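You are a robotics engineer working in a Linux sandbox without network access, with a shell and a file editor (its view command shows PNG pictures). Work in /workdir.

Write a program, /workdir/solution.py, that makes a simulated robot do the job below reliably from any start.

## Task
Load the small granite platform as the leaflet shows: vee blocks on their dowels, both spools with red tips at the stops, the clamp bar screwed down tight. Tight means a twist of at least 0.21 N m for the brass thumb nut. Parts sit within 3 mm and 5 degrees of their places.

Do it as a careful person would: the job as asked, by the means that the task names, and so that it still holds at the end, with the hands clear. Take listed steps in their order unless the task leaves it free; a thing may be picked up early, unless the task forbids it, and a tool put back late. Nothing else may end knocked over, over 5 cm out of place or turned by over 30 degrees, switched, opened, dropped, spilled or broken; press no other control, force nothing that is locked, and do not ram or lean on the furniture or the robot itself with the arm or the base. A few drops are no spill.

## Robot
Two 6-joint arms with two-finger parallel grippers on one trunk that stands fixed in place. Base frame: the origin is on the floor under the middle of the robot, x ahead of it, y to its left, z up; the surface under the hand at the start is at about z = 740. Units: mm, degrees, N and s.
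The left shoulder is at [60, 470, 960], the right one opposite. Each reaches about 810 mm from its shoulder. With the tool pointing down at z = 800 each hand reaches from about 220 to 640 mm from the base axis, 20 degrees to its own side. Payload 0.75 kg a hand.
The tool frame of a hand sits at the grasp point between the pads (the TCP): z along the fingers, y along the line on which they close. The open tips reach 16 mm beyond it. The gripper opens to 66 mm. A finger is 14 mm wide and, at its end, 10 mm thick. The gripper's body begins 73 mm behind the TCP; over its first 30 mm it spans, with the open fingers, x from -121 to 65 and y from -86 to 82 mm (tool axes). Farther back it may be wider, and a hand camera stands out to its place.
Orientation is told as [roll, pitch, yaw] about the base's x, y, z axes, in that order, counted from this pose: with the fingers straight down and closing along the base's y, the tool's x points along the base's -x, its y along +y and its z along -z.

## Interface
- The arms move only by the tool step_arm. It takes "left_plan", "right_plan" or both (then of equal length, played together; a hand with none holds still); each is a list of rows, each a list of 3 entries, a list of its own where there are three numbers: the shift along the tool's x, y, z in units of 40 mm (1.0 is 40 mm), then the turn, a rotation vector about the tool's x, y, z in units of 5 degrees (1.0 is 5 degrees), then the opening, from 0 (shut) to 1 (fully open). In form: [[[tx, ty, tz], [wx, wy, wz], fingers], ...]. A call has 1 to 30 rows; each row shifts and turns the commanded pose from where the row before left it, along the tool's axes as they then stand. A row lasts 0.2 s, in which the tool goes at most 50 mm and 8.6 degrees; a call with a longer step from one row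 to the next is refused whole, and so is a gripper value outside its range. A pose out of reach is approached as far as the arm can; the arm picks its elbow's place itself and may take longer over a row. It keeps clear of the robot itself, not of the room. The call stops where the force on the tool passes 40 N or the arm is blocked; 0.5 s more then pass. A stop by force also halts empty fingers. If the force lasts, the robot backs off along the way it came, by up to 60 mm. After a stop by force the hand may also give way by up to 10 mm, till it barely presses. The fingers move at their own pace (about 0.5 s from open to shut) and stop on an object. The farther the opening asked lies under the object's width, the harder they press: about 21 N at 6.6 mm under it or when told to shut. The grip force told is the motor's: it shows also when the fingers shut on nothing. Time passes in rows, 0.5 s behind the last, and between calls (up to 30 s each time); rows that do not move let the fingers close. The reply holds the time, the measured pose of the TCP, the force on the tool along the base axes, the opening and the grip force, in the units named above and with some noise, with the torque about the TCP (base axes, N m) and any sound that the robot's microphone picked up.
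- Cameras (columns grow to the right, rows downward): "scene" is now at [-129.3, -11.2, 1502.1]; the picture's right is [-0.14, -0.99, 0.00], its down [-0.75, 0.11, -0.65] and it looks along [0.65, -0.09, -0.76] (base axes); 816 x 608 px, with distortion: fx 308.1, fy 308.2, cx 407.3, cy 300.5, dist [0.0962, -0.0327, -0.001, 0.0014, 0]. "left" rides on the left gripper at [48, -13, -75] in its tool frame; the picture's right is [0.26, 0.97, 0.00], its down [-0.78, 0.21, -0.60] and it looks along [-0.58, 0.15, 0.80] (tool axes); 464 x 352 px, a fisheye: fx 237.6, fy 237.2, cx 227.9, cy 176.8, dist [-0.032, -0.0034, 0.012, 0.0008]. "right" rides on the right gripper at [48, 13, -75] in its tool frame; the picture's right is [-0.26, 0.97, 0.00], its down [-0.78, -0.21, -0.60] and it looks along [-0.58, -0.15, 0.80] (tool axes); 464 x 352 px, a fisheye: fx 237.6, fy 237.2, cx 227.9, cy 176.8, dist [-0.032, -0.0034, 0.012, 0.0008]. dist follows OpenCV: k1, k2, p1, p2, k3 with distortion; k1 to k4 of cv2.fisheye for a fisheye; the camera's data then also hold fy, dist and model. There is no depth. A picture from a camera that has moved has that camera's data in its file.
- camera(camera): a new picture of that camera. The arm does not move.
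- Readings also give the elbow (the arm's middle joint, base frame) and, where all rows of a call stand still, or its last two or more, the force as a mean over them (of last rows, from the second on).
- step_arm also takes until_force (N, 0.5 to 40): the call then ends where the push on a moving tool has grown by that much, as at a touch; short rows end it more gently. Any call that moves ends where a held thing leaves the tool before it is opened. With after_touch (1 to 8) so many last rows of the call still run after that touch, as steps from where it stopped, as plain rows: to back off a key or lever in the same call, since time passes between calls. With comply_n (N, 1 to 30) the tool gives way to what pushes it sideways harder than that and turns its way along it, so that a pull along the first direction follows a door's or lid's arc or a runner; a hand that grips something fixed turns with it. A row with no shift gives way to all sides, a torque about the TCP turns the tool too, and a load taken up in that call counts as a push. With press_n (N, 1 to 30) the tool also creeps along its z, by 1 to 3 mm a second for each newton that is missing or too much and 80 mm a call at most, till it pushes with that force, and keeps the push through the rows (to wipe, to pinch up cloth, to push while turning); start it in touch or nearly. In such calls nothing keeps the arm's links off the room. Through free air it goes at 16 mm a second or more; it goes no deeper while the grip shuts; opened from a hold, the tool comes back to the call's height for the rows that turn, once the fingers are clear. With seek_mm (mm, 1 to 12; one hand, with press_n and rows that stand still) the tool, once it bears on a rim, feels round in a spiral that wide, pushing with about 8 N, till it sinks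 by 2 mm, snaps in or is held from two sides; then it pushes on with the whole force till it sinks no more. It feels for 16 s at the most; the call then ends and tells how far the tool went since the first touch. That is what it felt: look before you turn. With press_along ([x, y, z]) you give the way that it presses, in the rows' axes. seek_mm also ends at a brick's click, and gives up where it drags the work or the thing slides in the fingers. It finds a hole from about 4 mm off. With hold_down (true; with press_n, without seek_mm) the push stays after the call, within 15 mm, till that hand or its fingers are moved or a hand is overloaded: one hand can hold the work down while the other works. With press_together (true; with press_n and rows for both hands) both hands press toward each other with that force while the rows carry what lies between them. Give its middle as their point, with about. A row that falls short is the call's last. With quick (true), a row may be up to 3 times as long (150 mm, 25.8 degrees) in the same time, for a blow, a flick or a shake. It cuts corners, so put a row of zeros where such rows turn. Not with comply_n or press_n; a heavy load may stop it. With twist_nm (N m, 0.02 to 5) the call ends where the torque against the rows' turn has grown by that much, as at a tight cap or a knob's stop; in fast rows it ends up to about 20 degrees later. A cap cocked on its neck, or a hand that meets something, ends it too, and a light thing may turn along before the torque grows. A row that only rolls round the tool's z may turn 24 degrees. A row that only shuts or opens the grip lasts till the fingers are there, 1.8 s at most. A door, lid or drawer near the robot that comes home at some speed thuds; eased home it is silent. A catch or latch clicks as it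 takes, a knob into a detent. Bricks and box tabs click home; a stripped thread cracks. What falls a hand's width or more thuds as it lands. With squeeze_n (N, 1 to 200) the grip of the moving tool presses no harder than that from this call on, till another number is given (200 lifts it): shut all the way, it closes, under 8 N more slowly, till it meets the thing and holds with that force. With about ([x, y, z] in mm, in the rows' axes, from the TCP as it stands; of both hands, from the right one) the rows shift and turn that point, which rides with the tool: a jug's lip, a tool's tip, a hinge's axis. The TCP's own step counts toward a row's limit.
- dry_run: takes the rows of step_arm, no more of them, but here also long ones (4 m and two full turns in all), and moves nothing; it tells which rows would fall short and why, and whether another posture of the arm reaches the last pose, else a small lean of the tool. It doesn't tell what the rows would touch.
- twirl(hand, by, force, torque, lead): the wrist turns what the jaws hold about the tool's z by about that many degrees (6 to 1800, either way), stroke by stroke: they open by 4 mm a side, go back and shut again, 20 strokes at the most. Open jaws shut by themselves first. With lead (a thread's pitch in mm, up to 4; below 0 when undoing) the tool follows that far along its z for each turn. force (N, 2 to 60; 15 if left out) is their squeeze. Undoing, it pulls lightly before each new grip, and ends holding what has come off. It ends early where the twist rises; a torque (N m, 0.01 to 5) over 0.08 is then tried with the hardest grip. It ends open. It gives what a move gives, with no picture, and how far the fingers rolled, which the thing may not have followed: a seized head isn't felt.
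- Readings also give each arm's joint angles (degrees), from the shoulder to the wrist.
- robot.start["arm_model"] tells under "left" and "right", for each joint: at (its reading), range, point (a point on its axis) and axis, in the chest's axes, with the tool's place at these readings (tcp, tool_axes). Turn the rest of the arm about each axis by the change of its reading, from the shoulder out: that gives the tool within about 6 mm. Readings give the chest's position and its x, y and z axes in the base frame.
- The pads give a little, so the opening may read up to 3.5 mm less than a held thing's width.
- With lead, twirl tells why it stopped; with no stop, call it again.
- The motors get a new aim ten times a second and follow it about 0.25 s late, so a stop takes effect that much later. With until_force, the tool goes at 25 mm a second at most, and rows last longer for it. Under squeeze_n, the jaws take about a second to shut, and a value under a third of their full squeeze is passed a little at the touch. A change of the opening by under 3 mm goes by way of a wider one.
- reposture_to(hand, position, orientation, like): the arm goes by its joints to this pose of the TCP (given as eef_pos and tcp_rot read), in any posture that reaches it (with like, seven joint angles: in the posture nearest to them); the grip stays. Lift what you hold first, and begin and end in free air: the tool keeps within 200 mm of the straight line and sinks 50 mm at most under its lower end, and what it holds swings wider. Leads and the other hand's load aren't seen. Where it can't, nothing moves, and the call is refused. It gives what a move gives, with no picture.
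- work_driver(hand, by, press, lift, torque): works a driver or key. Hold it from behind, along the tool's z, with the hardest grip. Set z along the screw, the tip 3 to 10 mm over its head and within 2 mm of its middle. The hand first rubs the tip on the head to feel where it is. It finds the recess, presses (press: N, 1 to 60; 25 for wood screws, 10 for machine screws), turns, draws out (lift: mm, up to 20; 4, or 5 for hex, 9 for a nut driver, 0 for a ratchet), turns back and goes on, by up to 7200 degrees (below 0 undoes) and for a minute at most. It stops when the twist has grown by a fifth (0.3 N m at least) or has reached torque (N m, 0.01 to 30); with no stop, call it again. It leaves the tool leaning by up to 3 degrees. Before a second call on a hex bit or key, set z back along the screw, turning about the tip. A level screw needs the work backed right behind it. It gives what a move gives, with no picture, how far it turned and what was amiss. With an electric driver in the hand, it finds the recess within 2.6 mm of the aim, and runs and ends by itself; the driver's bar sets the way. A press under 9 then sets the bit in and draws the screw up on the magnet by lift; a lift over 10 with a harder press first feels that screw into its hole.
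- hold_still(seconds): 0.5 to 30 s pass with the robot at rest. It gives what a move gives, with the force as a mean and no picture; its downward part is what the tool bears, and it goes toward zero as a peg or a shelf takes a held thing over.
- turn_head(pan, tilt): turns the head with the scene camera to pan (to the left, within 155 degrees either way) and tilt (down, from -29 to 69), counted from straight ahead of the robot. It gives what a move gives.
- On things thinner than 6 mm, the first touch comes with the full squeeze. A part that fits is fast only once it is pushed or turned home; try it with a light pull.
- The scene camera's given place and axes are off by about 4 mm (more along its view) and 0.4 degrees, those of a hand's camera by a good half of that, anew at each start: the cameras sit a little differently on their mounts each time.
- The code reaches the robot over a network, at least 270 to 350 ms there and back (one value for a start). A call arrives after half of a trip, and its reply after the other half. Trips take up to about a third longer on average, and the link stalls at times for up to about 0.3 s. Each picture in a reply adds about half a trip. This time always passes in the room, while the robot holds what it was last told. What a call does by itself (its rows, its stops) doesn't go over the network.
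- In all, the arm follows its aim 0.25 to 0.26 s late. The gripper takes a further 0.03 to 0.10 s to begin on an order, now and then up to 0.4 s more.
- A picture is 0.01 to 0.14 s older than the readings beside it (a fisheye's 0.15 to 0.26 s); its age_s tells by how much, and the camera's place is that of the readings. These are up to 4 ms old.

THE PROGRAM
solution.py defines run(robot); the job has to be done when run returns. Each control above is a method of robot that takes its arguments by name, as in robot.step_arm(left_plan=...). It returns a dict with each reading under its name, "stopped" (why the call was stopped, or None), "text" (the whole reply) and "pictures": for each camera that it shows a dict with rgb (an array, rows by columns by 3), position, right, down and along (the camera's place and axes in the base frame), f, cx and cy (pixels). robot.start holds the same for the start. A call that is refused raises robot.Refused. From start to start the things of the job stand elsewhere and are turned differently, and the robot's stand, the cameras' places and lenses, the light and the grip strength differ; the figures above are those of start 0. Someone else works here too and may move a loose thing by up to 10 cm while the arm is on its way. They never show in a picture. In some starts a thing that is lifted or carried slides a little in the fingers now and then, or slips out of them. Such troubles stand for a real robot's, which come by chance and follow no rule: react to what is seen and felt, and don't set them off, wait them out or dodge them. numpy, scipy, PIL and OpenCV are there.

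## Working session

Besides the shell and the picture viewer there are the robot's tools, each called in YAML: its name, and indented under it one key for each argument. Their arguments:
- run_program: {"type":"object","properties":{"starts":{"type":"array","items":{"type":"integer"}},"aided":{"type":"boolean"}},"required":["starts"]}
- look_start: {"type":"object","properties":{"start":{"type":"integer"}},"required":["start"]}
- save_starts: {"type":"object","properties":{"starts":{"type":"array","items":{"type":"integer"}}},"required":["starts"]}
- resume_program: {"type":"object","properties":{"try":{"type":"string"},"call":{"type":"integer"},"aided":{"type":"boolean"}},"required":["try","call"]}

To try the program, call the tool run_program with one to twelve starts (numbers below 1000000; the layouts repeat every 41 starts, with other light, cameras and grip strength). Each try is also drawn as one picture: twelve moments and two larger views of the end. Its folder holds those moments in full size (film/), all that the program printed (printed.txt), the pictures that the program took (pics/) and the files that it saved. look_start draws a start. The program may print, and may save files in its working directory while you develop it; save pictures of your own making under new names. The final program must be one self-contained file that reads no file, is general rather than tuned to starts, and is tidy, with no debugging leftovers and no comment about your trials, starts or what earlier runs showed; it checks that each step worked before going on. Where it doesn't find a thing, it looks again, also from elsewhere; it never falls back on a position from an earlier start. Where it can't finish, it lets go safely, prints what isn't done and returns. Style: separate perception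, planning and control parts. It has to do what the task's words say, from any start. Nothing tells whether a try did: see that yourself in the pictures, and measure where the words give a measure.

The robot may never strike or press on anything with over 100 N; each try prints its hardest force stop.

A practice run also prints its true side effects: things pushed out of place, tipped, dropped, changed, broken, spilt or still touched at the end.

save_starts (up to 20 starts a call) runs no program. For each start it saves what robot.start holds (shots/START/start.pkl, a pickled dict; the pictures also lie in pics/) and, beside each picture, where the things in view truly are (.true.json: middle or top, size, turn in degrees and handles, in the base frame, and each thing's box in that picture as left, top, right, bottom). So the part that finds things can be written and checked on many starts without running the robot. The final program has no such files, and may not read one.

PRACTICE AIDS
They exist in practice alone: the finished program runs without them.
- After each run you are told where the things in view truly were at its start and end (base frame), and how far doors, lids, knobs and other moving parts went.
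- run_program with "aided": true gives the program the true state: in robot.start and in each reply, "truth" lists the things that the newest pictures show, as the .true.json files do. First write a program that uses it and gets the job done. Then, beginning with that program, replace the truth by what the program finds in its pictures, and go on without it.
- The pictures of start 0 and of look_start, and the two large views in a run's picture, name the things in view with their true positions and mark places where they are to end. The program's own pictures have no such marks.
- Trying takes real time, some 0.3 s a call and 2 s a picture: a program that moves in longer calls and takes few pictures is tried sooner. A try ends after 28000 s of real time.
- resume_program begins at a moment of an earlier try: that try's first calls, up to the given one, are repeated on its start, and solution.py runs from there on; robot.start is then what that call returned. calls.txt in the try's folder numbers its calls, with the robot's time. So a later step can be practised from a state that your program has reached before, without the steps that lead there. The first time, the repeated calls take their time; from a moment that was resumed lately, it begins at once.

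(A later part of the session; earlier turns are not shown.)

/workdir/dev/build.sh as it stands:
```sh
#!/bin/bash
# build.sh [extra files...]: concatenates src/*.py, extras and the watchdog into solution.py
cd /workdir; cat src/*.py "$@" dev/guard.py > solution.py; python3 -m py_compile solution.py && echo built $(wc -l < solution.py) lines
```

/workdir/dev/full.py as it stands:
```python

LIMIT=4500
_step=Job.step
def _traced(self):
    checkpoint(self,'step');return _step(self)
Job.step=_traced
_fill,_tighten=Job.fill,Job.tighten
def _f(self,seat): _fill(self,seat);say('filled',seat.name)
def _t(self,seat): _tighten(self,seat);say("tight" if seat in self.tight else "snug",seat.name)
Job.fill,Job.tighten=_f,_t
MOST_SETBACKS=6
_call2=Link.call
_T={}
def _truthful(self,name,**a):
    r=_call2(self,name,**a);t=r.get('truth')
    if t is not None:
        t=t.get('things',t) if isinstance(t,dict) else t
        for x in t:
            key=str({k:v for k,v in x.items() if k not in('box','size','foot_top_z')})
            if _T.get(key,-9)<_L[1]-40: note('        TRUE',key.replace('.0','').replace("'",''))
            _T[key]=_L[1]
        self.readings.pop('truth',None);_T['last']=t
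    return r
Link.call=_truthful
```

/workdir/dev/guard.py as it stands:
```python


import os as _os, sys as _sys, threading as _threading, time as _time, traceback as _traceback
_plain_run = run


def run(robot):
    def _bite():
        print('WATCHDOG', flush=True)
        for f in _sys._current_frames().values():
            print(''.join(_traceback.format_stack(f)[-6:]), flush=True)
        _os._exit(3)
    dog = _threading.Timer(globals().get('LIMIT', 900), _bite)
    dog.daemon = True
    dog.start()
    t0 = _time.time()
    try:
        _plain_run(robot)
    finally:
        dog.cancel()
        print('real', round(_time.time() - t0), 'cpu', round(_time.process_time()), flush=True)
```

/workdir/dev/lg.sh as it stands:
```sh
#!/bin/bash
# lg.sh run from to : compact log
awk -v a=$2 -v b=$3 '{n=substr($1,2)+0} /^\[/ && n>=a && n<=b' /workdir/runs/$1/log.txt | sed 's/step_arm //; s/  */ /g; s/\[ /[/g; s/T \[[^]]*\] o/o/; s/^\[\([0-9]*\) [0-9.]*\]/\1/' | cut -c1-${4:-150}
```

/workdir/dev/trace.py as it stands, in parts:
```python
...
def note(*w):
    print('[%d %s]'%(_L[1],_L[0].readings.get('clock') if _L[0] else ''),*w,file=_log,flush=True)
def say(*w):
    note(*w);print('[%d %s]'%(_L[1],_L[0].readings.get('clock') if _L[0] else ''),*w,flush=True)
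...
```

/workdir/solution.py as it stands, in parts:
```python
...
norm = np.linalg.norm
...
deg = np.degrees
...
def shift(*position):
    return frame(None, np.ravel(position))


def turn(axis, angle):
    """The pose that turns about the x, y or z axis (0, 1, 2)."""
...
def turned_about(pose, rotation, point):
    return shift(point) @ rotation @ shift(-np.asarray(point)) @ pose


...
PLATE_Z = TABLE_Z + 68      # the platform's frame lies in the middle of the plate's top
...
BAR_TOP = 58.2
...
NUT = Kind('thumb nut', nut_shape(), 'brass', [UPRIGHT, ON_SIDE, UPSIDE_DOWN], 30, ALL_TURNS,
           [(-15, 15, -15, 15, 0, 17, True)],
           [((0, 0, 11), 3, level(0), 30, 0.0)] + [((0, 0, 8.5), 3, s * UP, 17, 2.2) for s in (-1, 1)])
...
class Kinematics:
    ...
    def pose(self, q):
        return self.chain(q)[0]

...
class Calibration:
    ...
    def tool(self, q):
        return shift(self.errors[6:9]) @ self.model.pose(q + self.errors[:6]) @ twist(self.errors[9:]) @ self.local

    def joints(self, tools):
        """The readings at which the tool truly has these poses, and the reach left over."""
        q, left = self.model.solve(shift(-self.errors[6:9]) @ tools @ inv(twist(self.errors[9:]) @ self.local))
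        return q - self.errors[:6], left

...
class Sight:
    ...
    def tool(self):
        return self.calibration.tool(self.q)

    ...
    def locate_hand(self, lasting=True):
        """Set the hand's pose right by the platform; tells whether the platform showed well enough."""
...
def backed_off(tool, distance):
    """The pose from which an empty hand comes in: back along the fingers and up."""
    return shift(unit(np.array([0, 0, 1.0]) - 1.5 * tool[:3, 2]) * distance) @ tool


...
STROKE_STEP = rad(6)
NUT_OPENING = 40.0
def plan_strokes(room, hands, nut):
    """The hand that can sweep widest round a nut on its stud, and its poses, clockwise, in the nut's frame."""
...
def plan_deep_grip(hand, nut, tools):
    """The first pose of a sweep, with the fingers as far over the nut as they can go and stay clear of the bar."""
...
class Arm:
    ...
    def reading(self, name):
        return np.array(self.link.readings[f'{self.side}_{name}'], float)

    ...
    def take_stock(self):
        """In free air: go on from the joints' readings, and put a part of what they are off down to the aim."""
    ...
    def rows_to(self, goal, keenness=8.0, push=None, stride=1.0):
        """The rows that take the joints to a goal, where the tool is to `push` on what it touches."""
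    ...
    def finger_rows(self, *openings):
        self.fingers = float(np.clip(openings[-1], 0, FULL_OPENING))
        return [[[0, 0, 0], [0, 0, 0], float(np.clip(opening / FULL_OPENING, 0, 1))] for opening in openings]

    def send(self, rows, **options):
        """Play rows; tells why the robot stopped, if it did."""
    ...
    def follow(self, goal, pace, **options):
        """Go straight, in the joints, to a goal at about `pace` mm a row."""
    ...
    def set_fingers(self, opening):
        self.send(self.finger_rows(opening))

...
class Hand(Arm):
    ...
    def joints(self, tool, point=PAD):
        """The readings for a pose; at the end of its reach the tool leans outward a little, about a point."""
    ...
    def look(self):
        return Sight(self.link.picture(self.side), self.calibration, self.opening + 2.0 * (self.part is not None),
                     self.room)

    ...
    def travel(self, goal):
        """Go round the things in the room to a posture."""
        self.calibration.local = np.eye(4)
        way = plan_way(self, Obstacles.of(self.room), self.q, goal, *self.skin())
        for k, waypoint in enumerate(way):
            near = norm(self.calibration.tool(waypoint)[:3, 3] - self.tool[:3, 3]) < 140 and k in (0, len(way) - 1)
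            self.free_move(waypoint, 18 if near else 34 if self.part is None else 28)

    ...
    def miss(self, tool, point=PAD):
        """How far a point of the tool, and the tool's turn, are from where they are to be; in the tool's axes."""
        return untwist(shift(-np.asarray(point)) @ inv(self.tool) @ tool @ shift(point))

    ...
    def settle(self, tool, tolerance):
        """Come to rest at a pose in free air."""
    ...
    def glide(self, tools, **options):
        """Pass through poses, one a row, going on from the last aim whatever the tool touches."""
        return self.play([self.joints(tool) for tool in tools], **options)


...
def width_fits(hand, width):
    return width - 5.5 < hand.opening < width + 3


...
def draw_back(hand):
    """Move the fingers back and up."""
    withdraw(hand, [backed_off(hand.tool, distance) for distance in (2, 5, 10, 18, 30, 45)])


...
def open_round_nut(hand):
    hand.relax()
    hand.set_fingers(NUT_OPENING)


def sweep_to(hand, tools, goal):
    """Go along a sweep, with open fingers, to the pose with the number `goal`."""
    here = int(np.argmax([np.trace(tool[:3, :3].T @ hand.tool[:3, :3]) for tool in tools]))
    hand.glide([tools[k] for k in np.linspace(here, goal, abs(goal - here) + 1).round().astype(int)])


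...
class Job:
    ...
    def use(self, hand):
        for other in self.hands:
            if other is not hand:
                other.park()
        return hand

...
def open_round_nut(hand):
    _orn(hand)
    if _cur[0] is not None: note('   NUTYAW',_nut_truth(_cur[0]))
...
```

```bash
cd /workdir; dev/lg.sh 028_start28 754 800 400 | grep -v "stock\|TRUE\|held" | cut -c1-170; grep "^\[7[5-9][0-9] " runs/028_start28/log.txt | grep step_arm | cut -c1-150 | sed 's/  */ /g'; tail -60 runs/028_start28/calls.txt | cut -c1-120 | head -20; nproc; uptime
```

```text
754 seat left spool 0.88 78 89 [-0.1 0.2 -0. ] [0.1 -0.6 -0.2] [0.4 0.4 0.6] True
754 seat right spool 0.81 94 116 [-0.6 0.1 0.1] [-0.1 -0.3 -0.3] [0.3 0.1 0.5] True
754 seat clamp bar 1.0 79 79 [0.5 0.2 0. ] [0.1 0.2 -0.5] [1. 0.5 1. ] True
754 seat left thumb nut 0.78 35 45 [0.1 0.5 1.2] [-0.1 0.8 -0.1] [1.2 1.3 0.9] True
754 seat right thumb nut 0.75 80 106 [0.1 -0.2 0.4] [0.5 -0.8 0.2] [0.6 0.2 0.4] True
754 CHECKPOINT step
755 . right 16 [289.4 -429.6 1010.2] F [5.8 1.4 0.9] o 66.1 0.0 
756 . left 23 [556.6 41.3 920.6] F [-9.8 12.2 0.3] o 40.7 0.0 
757 . left 1 [557. 40.6 920.4] F [-9. 11.6 -0.4] o 40.7 0.1 
759 . left 3 [572.1 43.6 900.3] F [-9.6 11.9 -0.3] o 40.7 0.0 
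760 . left 3 [582.5 44.5 884.1] F [-11.1 12.7 1.4] o 40.7 0.2 
761 . left 1 [582.9 45.3 884.1] F [-15.7 15.1 3.1] o 28.6 24.1 
763 . left 12 [582.7 45.9 884.2] F [-8. 11.5 -4.5] o 28.6 24.0 stopped in row 3 (left hand): the torque grew by the amount asked; the commanded pose is now the measured o
764 AUDIT left thumb nut 0.21 stopped -0.11 -0.24 (-158.0, 875.0) (-158.0, 875.0)
765 . left 1 [582.8 45.8 884.3] F [-4. 3.9 -5.1] o 28.5 23.8 
766 . left 1 [583.1 45.8 884.7] F [-5.1 4.8 -1.7] o 39.5 0.1 
767 . left 1 [584. 45. 893.7] F [-6.7 8.4 -2.2] o 39.5 0.1 
768 . left 1 [583.1 42.8 902.1] F [-11. 13.2 -1.3] o 39.5 0.1 
769 . left 3 [582.4 44.4 887.8] F [-8. 8.6 0.8] o 39.5 0.0 
770 . left 1 [582.1 43.6 887. ] F [-11.3 13.3 0.5] o 39.5 0.1 
771 . left 1 [581.7 44.1 884.1] F [2.5 -4.6 4.2] o 39.3 0.0 
772 . left 1 [582.1 45.2 884. ] F [-5.1 1.5 8.2] o 28.3 23.8 
774 . left 12 [582. 45.7 884.4] F [-9.4 12.1 -4.6] o 28.8 24.0 stopped in row 3 (left hand): the torque grew by the amount asked; the commanded pose is now the measured o
775 AUDIT left thumb nut 0.21 stopped 0.04 -0.26 (-158.0, 875.0) (-158.0, 875.0)
776 . left 1 [582. 45.7 884.6] F [-9.5 14.2 -7.2] o 28.5 24.0 
777 . left 1 [583.4 45.3 885.4] F [-5.3 6.8 -2.4] o 39.4 0.2 
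778 . left 1 [584.3 45.7 889.3] F [-2.7 3.3 -0.8] o 39.4 0.1 
779 . left 1 [584. 42.8 902.8] F [-9.6 12.2 -1.2] o 39.4 0.1 
780 . left 3 [582.3 44.4 889. ] F [1.8 -3.7 1.8] o 39.4 0.1 
781 . left 1 [582. 44.5 887.6] F [-4.6 5.5 1.5] o 39.4 0.2 
782 . left 1 [581.5 44.5 884.2] F [-8.5 10.3 1.6] o 39.4 0.1 
783 . left 1 [581.7 45.4 884.3] F [-1. 0.4 3.2] o 28.7 23.6 
785 . left 12 [586.6 50.8 887.2] F [12.5 -11.1 -2.6] o 29.2 23.8 
786 AUDIT left thumb nut 0.3 through 0.0 0.34 (-158.0, 875.0) (-176.0, 875.0)
787 . left 1 [586.5 50.6 886.9] F [-2.4 1.5 3.7] o 29.1 23.9 
788 . left 1 [585.8 50. 887. ] F [2.3 -2.2 0.7] o 40.1 0.0 
789 . left 1 [584.6 51.3 885.7] F [3.7 -4.2 -3.4] o 40.1 0.2 
790 . left 7 [581.4 44.9 885.1] F [-10.6 12.7 0.1] o 40.1 0.1 
791 . left 6 [561. 42. 922.4] F [11.3 -12.1 -1.4] o 40.1 0.1 
792 . left 23 [293.2 429.5 1011.2] F [6.5 -1.4 0.8] o 40.1 0.0 
793 . right 27 [567.4 -134.2 926.7] F [-6.9 -6.4 0.2] o 66.1 0.0 
794 . right 1 [568.6 -133. 927.2] F [-4.1 -3.2 1.3] o 40.4 0.1 
796 . right 3 [576.6 -129.9 903.5] F [-7.6 -5.6 0.2] o 40.4 0.1 
797 . right 3 [584.9 -126.1 886.1] F [-6.9 -4.7 1.3] o 40.4 0.0 
798 . right 1 [585.7 -126.8 886. ] F [-5.5 -3.5 3.1] o 29.0 24.0 
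800 . right 16 [586.5 -124.7 886. ] F [2.6 3.8 5.6] o 28.5 23.7 stopped in row 5 (right hand): the torque grew by the amount asked; the commanded pose is now the measured
[750 1757.9] . step_arm right 3 [ 584.7 -127.1 906.1] F [ 9.4 8.2 -1.7] T [-2.1 1.9 -0.5] o 40.4 0.1 
[751 1760.0] . step_arm right 6 [ 570.1 -134.2 963.4] F [ 9.1 4.7 -0.9] T [ 0.9 -1.5 0.8] o 40.4 0.1 
[752 1766.9] . step_arm right 30 [560.9 -76. 939.2] F [-8.2 -6.8 -1.6] T [ 0.6 -1. 0.3] o 66.1 0.1 
[753 1770.3] . step_arm right 12 [550.1 -53.6 926.4] F [-11.1 -9.3 -1.5] T [ 1.2 -2. 0.1] o 66.1 0.0 
[755 1776.9] . step_arm right 16 [ 289.4 -429.6 1010.2] F [5.8 1.4 0.9] T [-0.2 -2.2 0.1] o 66.1 0.0 
[756 1782.5] . step_arm left 23 [556.6 41.3 920.6] F [-9.8 12.2 0.3] T [1.2 1.5 1.5] o 40.7 0.0 
[757 1783.5] . step_arm left 1 [557. 40.6 920.4] F [-9. 11.6 -0.4] T [0.9 1.3 1.9] o 40.7 0.1 
[759 1786.0] . step_arm left 3 [572.1 43.6 900.3] F [-9.6 11.9 -0.3] T [1. 0.9 1.4] o 40.7 0.0 
[760 1787.6] . step_arm left 3 [582.5 44.5 884.1] F [-11.1 12.7 1.4] T [1.6 0.6 1.3] o 40.7 0.2 
[761 1788.8] . step_arm left 1 [582.9 45.3 884.1] F [-15.7 15.1 3.1] T [-0.1 -1.4 -1.1] o 28.6 24.1 
[763 1790.6] . step_arm left 12 [582.7 45.9 884.2] F [-8. 11.5 -4.5] T [-2. 0.6 -2.4] o 28.6 24.0 stopped in row 3 (left hand): the torque g
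[765 1792.2] . step_arm left 1 [582.8 45.8 884.3] F [-4. 3.9 -5.1] T [ 1.9 -1. 0. ] o 28.5 23.8 
[766 1793.4] . step_arm left 1 [583.1 45.8 884.7] F [-5.1 4.8 -1.7] T [-0.1 0.5 0.5] o 39.5 0.1 
[767 1794.5] . step_arm left 1 [584. 45. 893.7] F [-6.7 8.4 -2.2] T [-1.4 -0.6 -1.5] o 39.5 0.1 
[768 1795.6] . step_arm left 1 [583.1 42.8 902.1] F [-11. 13.2 -1.3] T [-1. -1.4 -1.4] o 39.5 0.1 
[769 1797.2] . step_arm left 3 [582.4 44.4 887.8] F [-8. 8.6 0.8] T [-1. -0.1 -1.1] o 39.5 0.0 
[770 1798.3] . step_arm left 1 [582.1 43.6 887. ] F [-11.3 13.3 0.5] T [-0.9 -1.3 -1.5] o 39.5 0.1 
[771 1799.3] . step_arm left 1 [581.7 44.1 884.1] F [ 2.5 -4.6 4.2] T [1.1 0.9 1.3] o 39.3 0.0 
[772 1800.6] . step_arm left 1 [582.1 45.2 884. ] F [-5.1 1.5 8.2] T [-1.2 -0.8 0.4] o 28.3 23.8 
[774 1802.4] . step_arm left 12 [582. 45.7 884.4] F [-9.4 12.1 -4.6] T [-0.8 -1.4 -2.6] o 28.8 24.0 stopped in row 3 (left hand): the torque g
[776 1803.9] . step_arm left 1 [582. 45.7 884.6] F [-9.5 14.2 -7.2] T [-0.4 -1.7 -3.1] o 28.5 24.0 
[777 1805.1] . step_arm left 1 [583.4 45.3 885.4] F [-5.3 6.8 -2.4] T [-1.3 -1.5 -1.6] o 39.4 0.2 
[778 1806.2] . step_arm left 1 [584.3 45.7 889.3] F [-2.7 3.3 -0.8] T [-0.5 0.5 0. ] o 39.4 0.1 
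[779 1807.3] . step_arm left 1 [584. 42.8 902.8] F [-9.6 12.2 -1.2] T [-1.1 -1.3 -1.2] o 39.4 0.1 
[780 1808.7] . step_arm left 3 [582.3 44.4 889. ] F [ 1.8 -3.7 1.8] T [1.9 0.9 1.3] o 39.4 0.1 
[781 1809.8] . step_arm left 1 [582. 44.5 887.6] F [-4.6 5.5 1.5] T [ 0.5 -0.3 0. ] o 39.4 0.2 
[782 1811.0] . step_arm left 1 [581.5 44.5 884.2] F [-8.5 10.3 1.6] T [-1. -0.1 -1.3] o 39.4 0.1 
[783 1812.2] . step_arm left 1 [581.7 45.4 884.3] F [-1. 0.4 3.2] T [-0.7 2. 0. ] o 28.7 23.6 
[785 1817.5] . step_arm left 12 [586.6 50.8 887.2] F [ 12.5 -11.1 -2.6] T [1.4 1.2 3.4] o 29.2 23.8 
[787 1819.1] . step_arm left 1 [586.5 50.6 886.9] F [-2.4 1.5 3.7] T [ 0.9 3.9 -0.7] o 29.1 23.9 
[788 1820.9] . step_arm left 1 [585.8 50. 887. ] F [ 2.3 -2.2 0.7] T [2. 1.5 0.7] o 40.1 0.0 
[789 1821.9] . step_arm left 1 [584.6 51.3 885.7] F [ 3.7 -4.2 -3.4] T [0.5 0.2 0. ] o 40.1 0.2 
[790 1824.1] . step_arm left 7 [581.4 44.9 885.1] F [-10.6 12.7 0.1] T [-1.4 0.1 -1. ] o 40.1 0.1 
[791 1826.2] . step_arm left 6 [561. 42. 922.4] F [ 11.3 -12.1 -1.4] T [-0.9 -1.6 -1.6] o 40.1 0.1 
[792 1832.3] . step_arm left 23 [ 293.2 429.5 1011.2] F [ 6.5 -1.4 0.8] T [ 0.1 -2.4 -0.1] o 40.1 0.0 
[793 1838.7] . step_arm right 27 [ 567.4 -134.2 926.7] F [-6.9 -6.4 0.2] T [-1.1 2.2 -0.9] o 66.1 0.0 
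[794 1839.9] . step_arm right 1 [ 568.6 -133. 927.2] F [-4.1 -3.2 1.3] T [-1. 1.8 -0.6] o 40.4 0.1 
[796 1842.2] . step_arm right 3 [ 576.6 -129.9 903.5] F [-7.6 -5.6 0.2] T [-1.5 2.1 -0.7] o 40.4 0.1 
[797 1843.8] . step_arm right 3 [ 584.9 -126.1 886.1] F [-6.9 -4.7 1.3] T [-1.7 1.9 -0.2] o 40.4 0.0 
[798 1845.0] . step_arm right 1 [ 585.7 -126.8 886. ] F [-5.5 -3.5 3.1] T [-0.2 3.7 -0.2] o 29.0 24.0 
767 1794.5 s step_arm
768 1795.6 s step_arm
769 1797.2 s step_arm
770 1798.3 s step_arm
771 1799.3 s step_arm
772 1800.6 s step_arm
773 1800.9 s camera
774 1802.4 s step_arm
775 1802.7 s camera
776 1803.9 s step_arm
777 1805.1 s step_arm
778 1806.2 s step_arm
779 1807.3 s step_arm
780 1808.7 s step_arm
781 1809.8 s step_arm
782 1811.0 s step_arm
783 1812.2 s step_arm
784 1812.5 s camera
785 1817.5 s step_arm
786 1817.9 s camera
2
 01:13:55 up  8:53,  0 users,  load average: 0.00, 0.05, 0.07
```

```bash
cd /workdir; ls runs | tr '\n' ' '; echo; grep -l -i "twirl" runs/*/solution.py | tr '\n' ' '; echo; for d in runs/0*; do if grep -qi "yaw\|twirl\|twist" $d/printed.txt 2>/dev/null; then echo "=== $d $(wc -l < $d/printed.txt)"; fi; done; ls *.md *.txt 2>/dev/null
```

```text
002_start1 003_start0 004_start0 005_start0 006_start0 007_start18 008_start18 008_start6 009_start18 010_start18 011_start0 011_start18 011_start2 011_start3 011_start6 011_start7 012_start0 012_start17 012_start18 013_start0 013_start1 013_start17 013_start18 013_start2 014_start18 015_start0 015_start1 015_start18 016_start0 016_start1 016_start18 016_start2 016_start8 016_start9 017_start18 018_start18 019_start9 020_start9 021_start0 021_start18 021_start2 021_start8 022_start1 022_start18 022_start2 022_start5 022_start6 022_start7 022_start8 022_start9 023_start0 023_start10 023_start11 023_start12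 023_start13 023_start14 023_start15 023_start3 023_start4 023_start5 023_start6 023_start7 024_start12 025_start7 026_start0 026_start1 026_start10 026_start13 026_start16 026_start17 026_start19 026_start2 026_start3 026_start4 026_start6 026_start8 027_start20 027_start21 027_start22 027_start23 027_start24 027_start25 027_start26 027_start27 027_start28 027_start29 027_start30 027_start31 028_start28 
runs/017_start18/solution.py runs/024_start12/solution.py 
=== runs/018_start18 46
=== runs/024_start12 74
```

```bash
cd /workdir; cat runs/024_start12/printed.txt | cut -c1-230; sed -n '/^def go_on/,$p' runs/024_start12/solution.py | head -80
```

```text
[511 1232.0] begin nut [32.0] hand 0.1 Tz 0.05 39.9 0.1
[515 1237.3]   gripped nut [32.0] hand 11.8 Tz -0.12 28.6 21.3
[516 1239.0] stroke 12 -12 6 0 {} None nut [32.0] hand -11.3 Tz 0.04 28.5 20.9
[521 1245.8]   gripped nut [32.0] hand 12.1 Tz -0.06 28.9 21.5
[522 1247.0] stroke 12 -12 12 0 {} None nut [32.0] hand -11.1 Tz 0.15 28.5 20.9
[526 1253.5]   gripped nut [32.0] hand 11.9 Tz -0.02 28.7 21.9
[527 1254.6] stroke 12 -12 24 0 {} None nut [31.0] hand -10.7 Tz 0.09 28.8 21.6
[531 1259.6]   gripped nut [31.0] hand -15.0 Tz -0.05 28.9 21.1
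[532 1261.0] stroke -15 21 12 0 {} None nut [32.0] hand 20.6 Tz -0.10 28.1 19.2
[536 1267.3]   gripped nut [32.0] hand 18.0 Tz 0.02 29.2 21.5
[537 1271.8] stroke 18 -18 2 0 {} None nut [31.0] hand -17.2 Tz 0.21 28.2 19.4
[541 1278.0]   gripped nut [31.0] hand 17.7 Tz 0.01 29.3 21.7
[542 1279.7] stroke 18 -6 6 0 {} None nut [31.0] hand -4.7 Tz 0.29 28.9 20.9
[546 1285.2]   gripped nut [31.0] hand 18.0 Tz -0.03 29.3 21.8
[547 1286.4] stroke 18 -6 12 0 {} None nut [31.0] hand -4.6 Tz 0.31 29.2 21.0
[551 1293.2]   gripped nut [31.0] hand 18.3 Tz 0.02 29.2 21.6
[552 1294.3] stroke 18 -6 24 0 {} None nut [31.0] hand -4.3 Tz 0.25 29.1 21.7
[556 1300.2]   gripped nut [31.0] hand 18.1 Tz -0.01 29.2 21.3
[557 1301.3] stroke 18 -6 24 0 {} None nut [31.0] hand -4.2 Tz 0.31 29.2 21.5
[562 1307.7]   gripped nut [31.0] hand -15.1 Tz -0.03 29.2 21.7
[563 1309.2] stroke -15 21 12 0 {} None nut [31.0] hand 20.8 Tz -0.10 27.3 17.9
[567 1315.0]   gripped nut [31.0] hand 17.6 Tz -0.05 28.9 22.2
[568 1318.3] stroke 18 -18 3 0 {'twist_nm': 0.21} stopped in row 7 (left hand): the torque grew by the amount  nut [31.0] hand 1.8 Tz -0.17 28.6 21.9
[573 1325.1]   gripped nut [31.0] hand 17.8 Tz -0.02 28.9 22.0
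[574 1330.0] stroke 18 -18 3 0 {'twist_nm': 0.3} None nut [30.0] hand -16.8 Tz 0.22 28.5 19.5
[578 1336.3]   gripped nut [30.0] hand 12.0 Tz 0.01 28.8 21.6
[579 1338.1] stroke 12 -12 6 -5 {} None nut [30.0] hand -10.4 Tz 0.29 28.8 22.0
[583 1343.9]   gripped nut [30.0] hand 12.3 Tz -0.01 29.4 21.6
[584 1345.1] stroke 12 -12 12 -5 {} None nut [29.0] hand -10.4 Tz 0.30 29.1 21.6
[588 1350.9]   gripped nut [29.0] hand 12.2 Tz 0.01 28.9 21.1
[589 1351.9] stroke 12 -12 24 -5 {} None nut [29.0] hand -10.0 Tz 0.24 29.5 22.0
[593 1357.2]   gripped nut [29.0] hand -15.0 Tz 0.05 29.2 22.2
[594 1358.8] stroke -15 21 12 0 {} None nut [29.0] hand 21.0 Tz -0.12 27.3 17.6
[599 1375.8] twirl 0.05 clock: 1375.8
left_eef_pos: [547.7, 197.9, 891.2]
left_tcp_rot: [0.3, -1.1, 31.2]
left_ft_force: [-11.0, 5.6, -2.0]
left_mean force: [-9.8, 5.24, -2.22]
left_ft_torque: [-0.13, -0.17, -0.02]
left_opening: 45.7
left_grasp_force: 0.1
left_joint angles: [29.6, 46.7, 0.0, 49.4, -1.1, 83.7, 60.8]
left_el nut [29.0] hand -11.6 Tz -0.02 45.7 0.1
[604 1394.5] twirl 0.21 clock: 1394.5
left_eef_pos: [549.5, 197.4, 892.9]
left_tcp_rot: [0.3, -1.3, 14.2]
left_ft_force: [-6.4, 4.1, -2.0]
left_mean force: [-5.99, 3.26, -1.58]
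left_ft_torque: [-0.13, -0.2, 0.01]
left_opening: 45.3
left_grasp_force: 0.1
left_joint angles: [29.5, 46.7, 0.0, 48.9, -1.1, 83.7, 43.8]
left_elbo nut [29.0] hand -28.6 Tz 0.01 45.3 0.1
[607 1411.5] twirl 0.3 clock: 1411.5
left_eef_pos: [549.7, 197.4, 892.4]
left_tcp_rot: [0.9, -1.8, 11.4]
left_ft_force: [-5.1, 3.4, -1.8]
left_mean force: [-5.77, 3.33, -1.67]
left_ft_torque: [-0.14, -0.19, -0.01]
left_opening: 45.7
left_grasp_force: 0.0
left_joint angles: [29.8, 46.7, 0.0, 49.1, -1.8, 83.4, 41.4]
left_el nut [29.0] hand -31.4 Tz -0.01 45.7 0.0
[610 1433.4] twirl 0.6 clock: 1433.4
left_eef_pos: [559.3, 194.5, 886.8]
left_tcp_rot: [2.3, -0.4, -29.3]
left_ft_force: [4.4, -2.4, 1.2]
left_mean force: [5.88, -4.36, 0.83]
left_ft_torque: [-0.14, -0.16, -0.02]
left_opening: 45.6
left_grasp_force: 0.0
left_joint angles: [29.7, 50.5, 0.0, 43.0, -2.4, 86.2, 0.5]
left_elbo nut [29.0] hand -72.2 Tz -0.02 45.6 0.0
real 293 cpu 6
```

```bash
cd /workdir; cat runs/018_start18/printed.txt | cut -c1-200; cat runs/017_start18/printed.txt | tail -30 | cut -c1-330
```

```text
[75 161.4] [ 43.7  59.6  25.1  -3.3  95.3 -73.3] [43.  58.7 27.  -3.2 94.1 68.5]
[78 169.8] 0 nut 0.59 [-0.   0.8  6.8] miss [ 0.6  0.1 -2.7] [{'name': 'brass thumb nut', 'centre': [469.0, -185.0, 748.0], 'size': [30.0, 30.0, 17.0], 'yaw': -55.0, 'tilt': 0, 'foot_top_z': [740.0, 7
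[84 182.1]    T [0.04, 0.02, 0.08, 0.03] [29.0, 29.0, 29.0, 29.0] [ -7.   -5.8 -16.3] [-1.2  0.3  0.2] None
[87 188.2] 1 nut 0.62 [-0.   0.9  6. ] miss [-1.8 -1.1 -0.8] [(None, None), (None, None)]
[95 201.6]    T [-0.02, 0.02, 0.02, 0.04] [28.4, 28.4, 28.0, 28.0] [10.7  9.8 -0.4] [ 1.4 -0.5 -0.4] None
[98 207.8] 2 nut 0.61 [-0.1  1.   5.3] miss [-0.4  0.1  1.2] [(None, None), (None, None)]
[102 217.4]    T [0.03, -0.01, 0.03, 0.02] [28.6, 28.5, 28.4, 28.3] [9.9 9.8 0.7] [ 0.2 -0.7  1.6] None
[105 223.5] 3 nut 0.58 [-0.1  1.1  4.7] miss [-0.2  1.6  6.4] [(None, None), (None, None)]
[110 234.3]    T [0.03, 0.02, 0.04, 0.05] [28.8, 28.8, 28.7, 28.7] [13.9 11.5  1.9] [ 0.7 -0.3  1.6] None
[113 240.3] 4 nut 0.59 [-0.   1.4  4.3] miss [ 0.4  0.3 -0.3] [(None, None), (None, None)]
[117 250.0]    T [0.03, 0.02, 0.07, 0.04] [29.1, 29.0, 29.0, 29.0] [8.7 9.8 3.3] [ 1.4 -0.5  1.8] None
[120 256.3] 5 nut 0.53 [0.  1.3 3.8] miss [ 0.2  1.1 -2.6] [(None, None), (None, None)]
[125 266.5]    T [0.01, 0.04, 0.08, 0.03] [28.7, 28.6, 28.5, 28.1] [12.4 12.1  1.2] [ 0.5 -0.1  1.2] None
[128 273.0] 6 nut 0.62 [0.  1.5 3.3] miss [-0.2 -0.7 -2. ] [(None, None), (None, None)]
[132 282.5]    T [0.04, 0.03, 0.05, 0.0] [28.7, 28.7, 28.7, 28.7] [-12.1  -8.9 -18.7] [-1.  -0.3 -5.9] None
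[135 288.8] 7 nut 0.62 [0.1 1.1 3.2] miss [-0.7 -1.1 -0.2] [(None, None), (None, None)]
[139 298.4]    T [0.02, 0.01, 0.05, 0.07] [28.9, 28.7, 28.7, 28.3] [ 2.5  3.4 -5.6] [-0.9 -0.1 -6.9] None
[142 304.3] 8 nut 0.57 [0.1 1.3 2.7] miss [ 0.7 -1.1 -2.2] [(None, None), (None, None)]
[148 315.8]    T [0.03, 0.03, 0.04, 0.02] [29.1, 28.9, 28.9, 28.0] [ -7.3  -6.6 -18.8] [-0.5 -0.2 -3.4] None
[151 321.9] 9 nut 0.6 [-0.   1.2  1.8] miss [0.2 1.4 0. ] [(None, None), (None, None)]
[155 331.6]    T [-0.01, 0.02, 0.04, 0.03] [28.4, 28.4, 28.3, 28.3] [ -8.   -8.7 -18.6] [ 1.9 -0.3 -0.6] None
[158 337.6] 10 nut 0.59 [-0.1  1.3  1.5] miss [-0.9  0.8 -1.2] [(None, None), (None, None)]
[162 348.1]    T [0.06, 0.05, 0.04, 0.07] [29.0, 29.0, 29.2, 29.2] [13.9 13.3 -2.3] [-0.8 -0.2 -4.8] None
[165 354.2] 11 nut 0.49 [-0.   1.3  0.5] miss [-0.3  2.1  6.7] [(None, None), (None, None)]
[171 365.6]    T [0.06, 0.03, 0.09, 0.04] [29.3, 29.3, 29.3, 29.3] [13.3 11.6 -2. ] [ 0.7 -0.2 -6.4] None
[174 371.8] 12 nut 0.56 [-0.   1.3  0.4] miss [-0.6 -1.   0.6] [(None, None), (None, None)]
[178 380.5]    T [0.03, 0.06, 0.06, 0.03] [28.3, 28.3, 28.3, 28.3] [ 2.5  2.7 -0.9] [ 0.3 -0.4 -0.8] None
[181 386.5] 13 nut 0.56 [ 0.1  1.4 -0.3] miss [1.2 1.1 0.4] [(None, None), (None, None)]
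[186 397.5]    T [0.01, 0.06, 0.03, 0.01] [0.0, 0.0, 0.0, 0.0] [-7.  -5.4 -1.4] [ 2.5 -2.4 15. ] None
[189 403.5] 14 nut 0.59 [ 0.1  1.2 -0.4] miss [1.  1.5 9.6] [(None, None), (None, None)]
[194 414.1]    T [-0.01, 0.03, 0.0, 0.09] [28.5, 28.5, 28.5, 28.4] [2.2 2.3 0.8] [ 1.7 -0.4  2.2] None
[197 420.3] 15 nut 0.56 [-0.   1.1 -0.5] miss [-0.8  0.2 -7.3] [(None, None), (None, None)]
[205 434.7]    T [0.03, 0.04, 0.15, -0.09] [29.0, 29.0, 28.9, 27.1] [ 9.8  4.5 -1.1] [ 8.1 -0.3  4.9] None
[208 440.6] 16 nut 0.47 [ 0.1  1.1 -0.9] miss [ 1.9  0.5 -0.1] [(None, None), (None, None)]
[213 450.8]    T [-0.02, 0.13, -0.07, -0.05] [28.7, 26.5, 0.0, 0.0] [-11.   -9.   -1.6] [18.1  8.  10.4] None
[216 457.6] 17 nut 0.58 [ 0.   1.2 -1.4] miss [ 0.4  2.3 12. ] [(None, None), (None, None)]
[222 469.6]    T [0.02, 0.5, 0.03, 0.01] [29.0, 27.8, 6.3, 0.1] [14.  12.3  0.3] [ 1.   2.6 14.9] None
[225 475.6] 18 nut 0.67 [ 0.   1.1 -1.5] miss [-0.4 -1.2 20.7] [(None, None), (None, None)]
[231 487.6]    T [0.04, 0.18, 0.45, -0.03] [28.6, 28.7, 28.6, 0.0] [5.2 4.9 1. ] [18.4  2.9  1.9] None
[234 493.9] 19 nut 0.59 [ 0.   1.1 -1.4] miss [ 1.8  3.4 17.3] [(None, None), (None, None)]
[239 504.7]    T [0.05, 0.4, 0.21, -0.04] [28.9, 28.2, 25.1, 0.0] [2.6 2.8 1.1] [18.4  1.6  2.3] None
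[242 511.0] 20 nut 0.61 [ 0.1  1.1 -1.5] miss [ 3.4  2.7 16.3] [(None, None), (None, None)]
[250 525.4]    T [0.12, 0.05, 0.0, 0.02] [28.1, 0.0, 0.0, 0.0] [12.7 13.1  5.5] [ 12.2 -18.    3.9] None
[253 528.1] 21 nut 0.56 [0.3 0.2 0.6] miss [ 11.5 -34.7   2.7] [(None, None), (None, None)]
[262 554.8]    T [0.03, 0.01, 0.06, 0.02] [0.0, 0.0, 0.0, 0.0] [ 7.7  7.9 -0.5] [ 2.  -2.1 10.4] None
real 395 cpu 13
head pan, tilt: [0.1, 51.6]
fingers rolled: 0.0
strokes: 0
stopped: the jaws are shut, and hold nothing
[90 353.1] nut 0.48 [-0.4 -0.6  9. ] tool [-14.6 -18.  -43.5]
[91 355.2] clock: 355.2
left_eef_pos: [288.4, 432.4, 1012.2]
left_tcp_rot: [0.0, -0.2, 0.1]
left_ft_force: [0.4, -0.1, 0.5]
left_ft_torque: [0.0, 0.0, 0.02]
left_opening: 65.8
left_grasp_force: 0.0
left_joint angles: [9.3, -23.6, 0.0, 122.6, 0.0, 80.8, 9.4]
left_elbow: [-2.2, 479.7, 1257.9]
right_eef_pos: [480.2, -94.1, 821.0]
right_tcp_rot: [-0.3, 0.0, -132.8]
right_ft_force: [-3.0, 1.8, 3.7]
right_ft_torque: [-0.77, -0.79, 0.18]
right_opening: 38.0
right_grasp_force: 16.5
right_joint angles: [41.7, 52.2, 0.0, 52.5, 0.3, 75.3, 174.4]
right_elbow: [263.5, -288.1, 1095.6]
chest position: [-0.4, 0.0, 960.0]
chest axes: [[1.0, 0.0, 0.0003], [0.0, 1.0, 0.0], [-0.0003, 0.0, 1.0]]
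head pan, tilt: [0.1, 51.6]
fingers rolled: 0.0
strokes: 0
stopped: the jaws are shut, and hold nothing
[92 355.2] nut 0.47 [-0.5 -0.7  9. ] tool [-14.4 -18.  -43.3]
real 184 cpu 5
```

```bash
cd /workdir; cat > dev/audit.py <<'EOF'

LIMIT=3300
def _nut_truth(nut):
    t=[x for x in _T.get('last',[]) if 'nut' in x['name']]
    t=[x for x in t if norm(np.array(x['centre'][:2])-nut.pose[:2,3])<25]
    return t[0].get('yaw') if t else np.nan
def _head(hand):
    y=hand.tool[:3,1];return round(deg(np.arctan2(y[1],y[0])),1)
_orn=open_round_nut
_cur=[None,False]
_sd=screw_down
def screw_down(hand,nut,sweep,firmly):
    _cur[:]=nut,firmly
    note('SCREW',hand.side,firmly,'tilt',round(deg(np.arccos(-sweep[0][2,2]))),'steps',len(sweep)-1,'yaw',_nut_truth(nut))
    try: _sd(hand,nut,sweep,firmly)
    finally: _cur[0]=None
_stroke=stroke
def _wrap(a): return (a+180)%360-180
def stroke(hand,tools,skip,push):
    nut=_cur[0]
    if _cur[1] or nut.pose[2,3]-PLATE_Z-BAR_TOP>0.9 or not np.isfinite(_nut_truth(nut)):
        a=_nut_truth(nut);r=_stroke(hand,tools,skip,push)
        if skip==1: note('STROKE',r,a,_nut_truth(nut))
        return r
    hand.settle(tools[0],2.2);hand.take_stock();hand.set_fingers(0)
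    y0,h0=_nut_truth(nut),_head(hand);out=[];slip=False;k=0;step=2
    while k<len(tools)-1:
        k=min(k+step,len(tools)-1)
        hand.send(hand.rows_to(hand.joints(tools[k])))
        dy,dh,tz=_wrap(_nut_truth(nut)-y0),_wrap(_head(hand)-h0),float(hand.reading('ft_torque')[2])
        out.append('%d/%d/%.2f'%(dh,dy,tz))
        if abs(_wrap(dy-dh))>4: step=1
        if _wrap(dy-dh)>16 and dh<0: slip=True;break
    note('CURVE from',y0,' '.join(out),'grip',hand.reading('grasp_force'))
    _orn(hand);sweep_to(hand,tools,0)
    return slip
def wring(hand, nut, tools, pattern=None):
    span = min(6, len(tools) - 1)
    first = (len(tools) - 1 - span) // 2
    deep = plan_deep_grip(hand, nut, tools[first:first + span + 1])
    sweep_to(hand, tools, first)
    twists = [];out=[];shares=[0.5,1,0,0.75,0.25,0.5,1,0]
    pattern=pattern or ('WWWWSSSSW' if nut.pose[1,3]>hand.room.platform[1,3] else 'SSSSWWWWS')
    for how in pattern:
        steps=shares.pop(0) * (span - 4) + np.array([0, 2, 4]) if how=='W' else np.arange(0,span+0.1,0.5)
        start, *ends = [turned_about(deep, turn(2, -STROKE_STEP * k), nut.pose[:3, 3]) for k in steps]
        hand.follow(hand.joints(shift(0, 0, 2) @ start), 20)
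        hand.settle(start, 2.0)
        hand.take_stock()
        a=_nut_truth(nut)
        rows = hand.finger_rows(0) + [row for end in ends for row in hand.rows_to(hand.joints(end), stride=3)]
        st=hand.send(rows, quick=True)
        twists.append(hand.reading('ft_torque')[2] * width_fits(hand, 30))
        out.append('%s%+.0f(%.2f)'%(how,_wrap(_nut_truth(nut)-a),twists[-1])+'!'*bool(st))
        note('  wring', how, round(deep[2, 3] - tools[first][2, 3], 1), round(twists[-1], 2), hand.opening,hand.miss(ends[-1])[:3])
        g=hand.reading('grasp_force')
        open_round_nut(hand)
        hand.glide([shift(0, 0, 3) @ hand.tool])
    say('WRING',hand.side,'tilt',round(deg(np.arccos(-deep[2, 2]))),'span',span,'grip',g,' '.join(out),'yaw',_nut_truth(nut))
    sweep_to(hand, tools, 0)
    return sorted(twists, reverse=True)
def audit(job):
    seat=[s for s in job.room.seated if s.kind is NUT and s.pose[1,3]>0][0]
    nut=job.room.seated[seat]
    hand,sweep=plan_strokes(job.room,job.hands,nut);job.use(hand)
    tools=[nut.pose@g for g in sweep]
    hand.travel(hand.joints(backed_off(tools[0],45)));hand.set_fingers(NUT_OPENING)
    hand.look().locate_hand();hand.settle(backed_off(tools[0],18),2.5);hand.settle(tools[0],2.5)
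    wring(hand,nut,tools,'WWSS')
    draw_back(hand)
_finish=Job.finish
def _fin(self):
    if len(self.tight)==2 and _T.get('last') is not None:
        try: audit(self)
        except Setback as e: say('audit setback',e)
    _finish(self)
Job.finish=_fin
EOF
dev/build.sh dev/trace.py dev/full.py dev/audit.py; python3 -m pyflakes solution.py 2>&1 | grep -v redefin | head
```

```text
built 2650 lines
python3.13: No module named pyflakes
```

```bash
cd /workdir; sed -i "s|'%d/%d/%.2f'|'%.0f/%.0f/%.2f'|" dev/audit.py; dev/build.sh dev/trace.py dev/full.py dev/audit.py; python3 -c "import solution"; rm -f log.txt
```

```text
built 2650 lines
```

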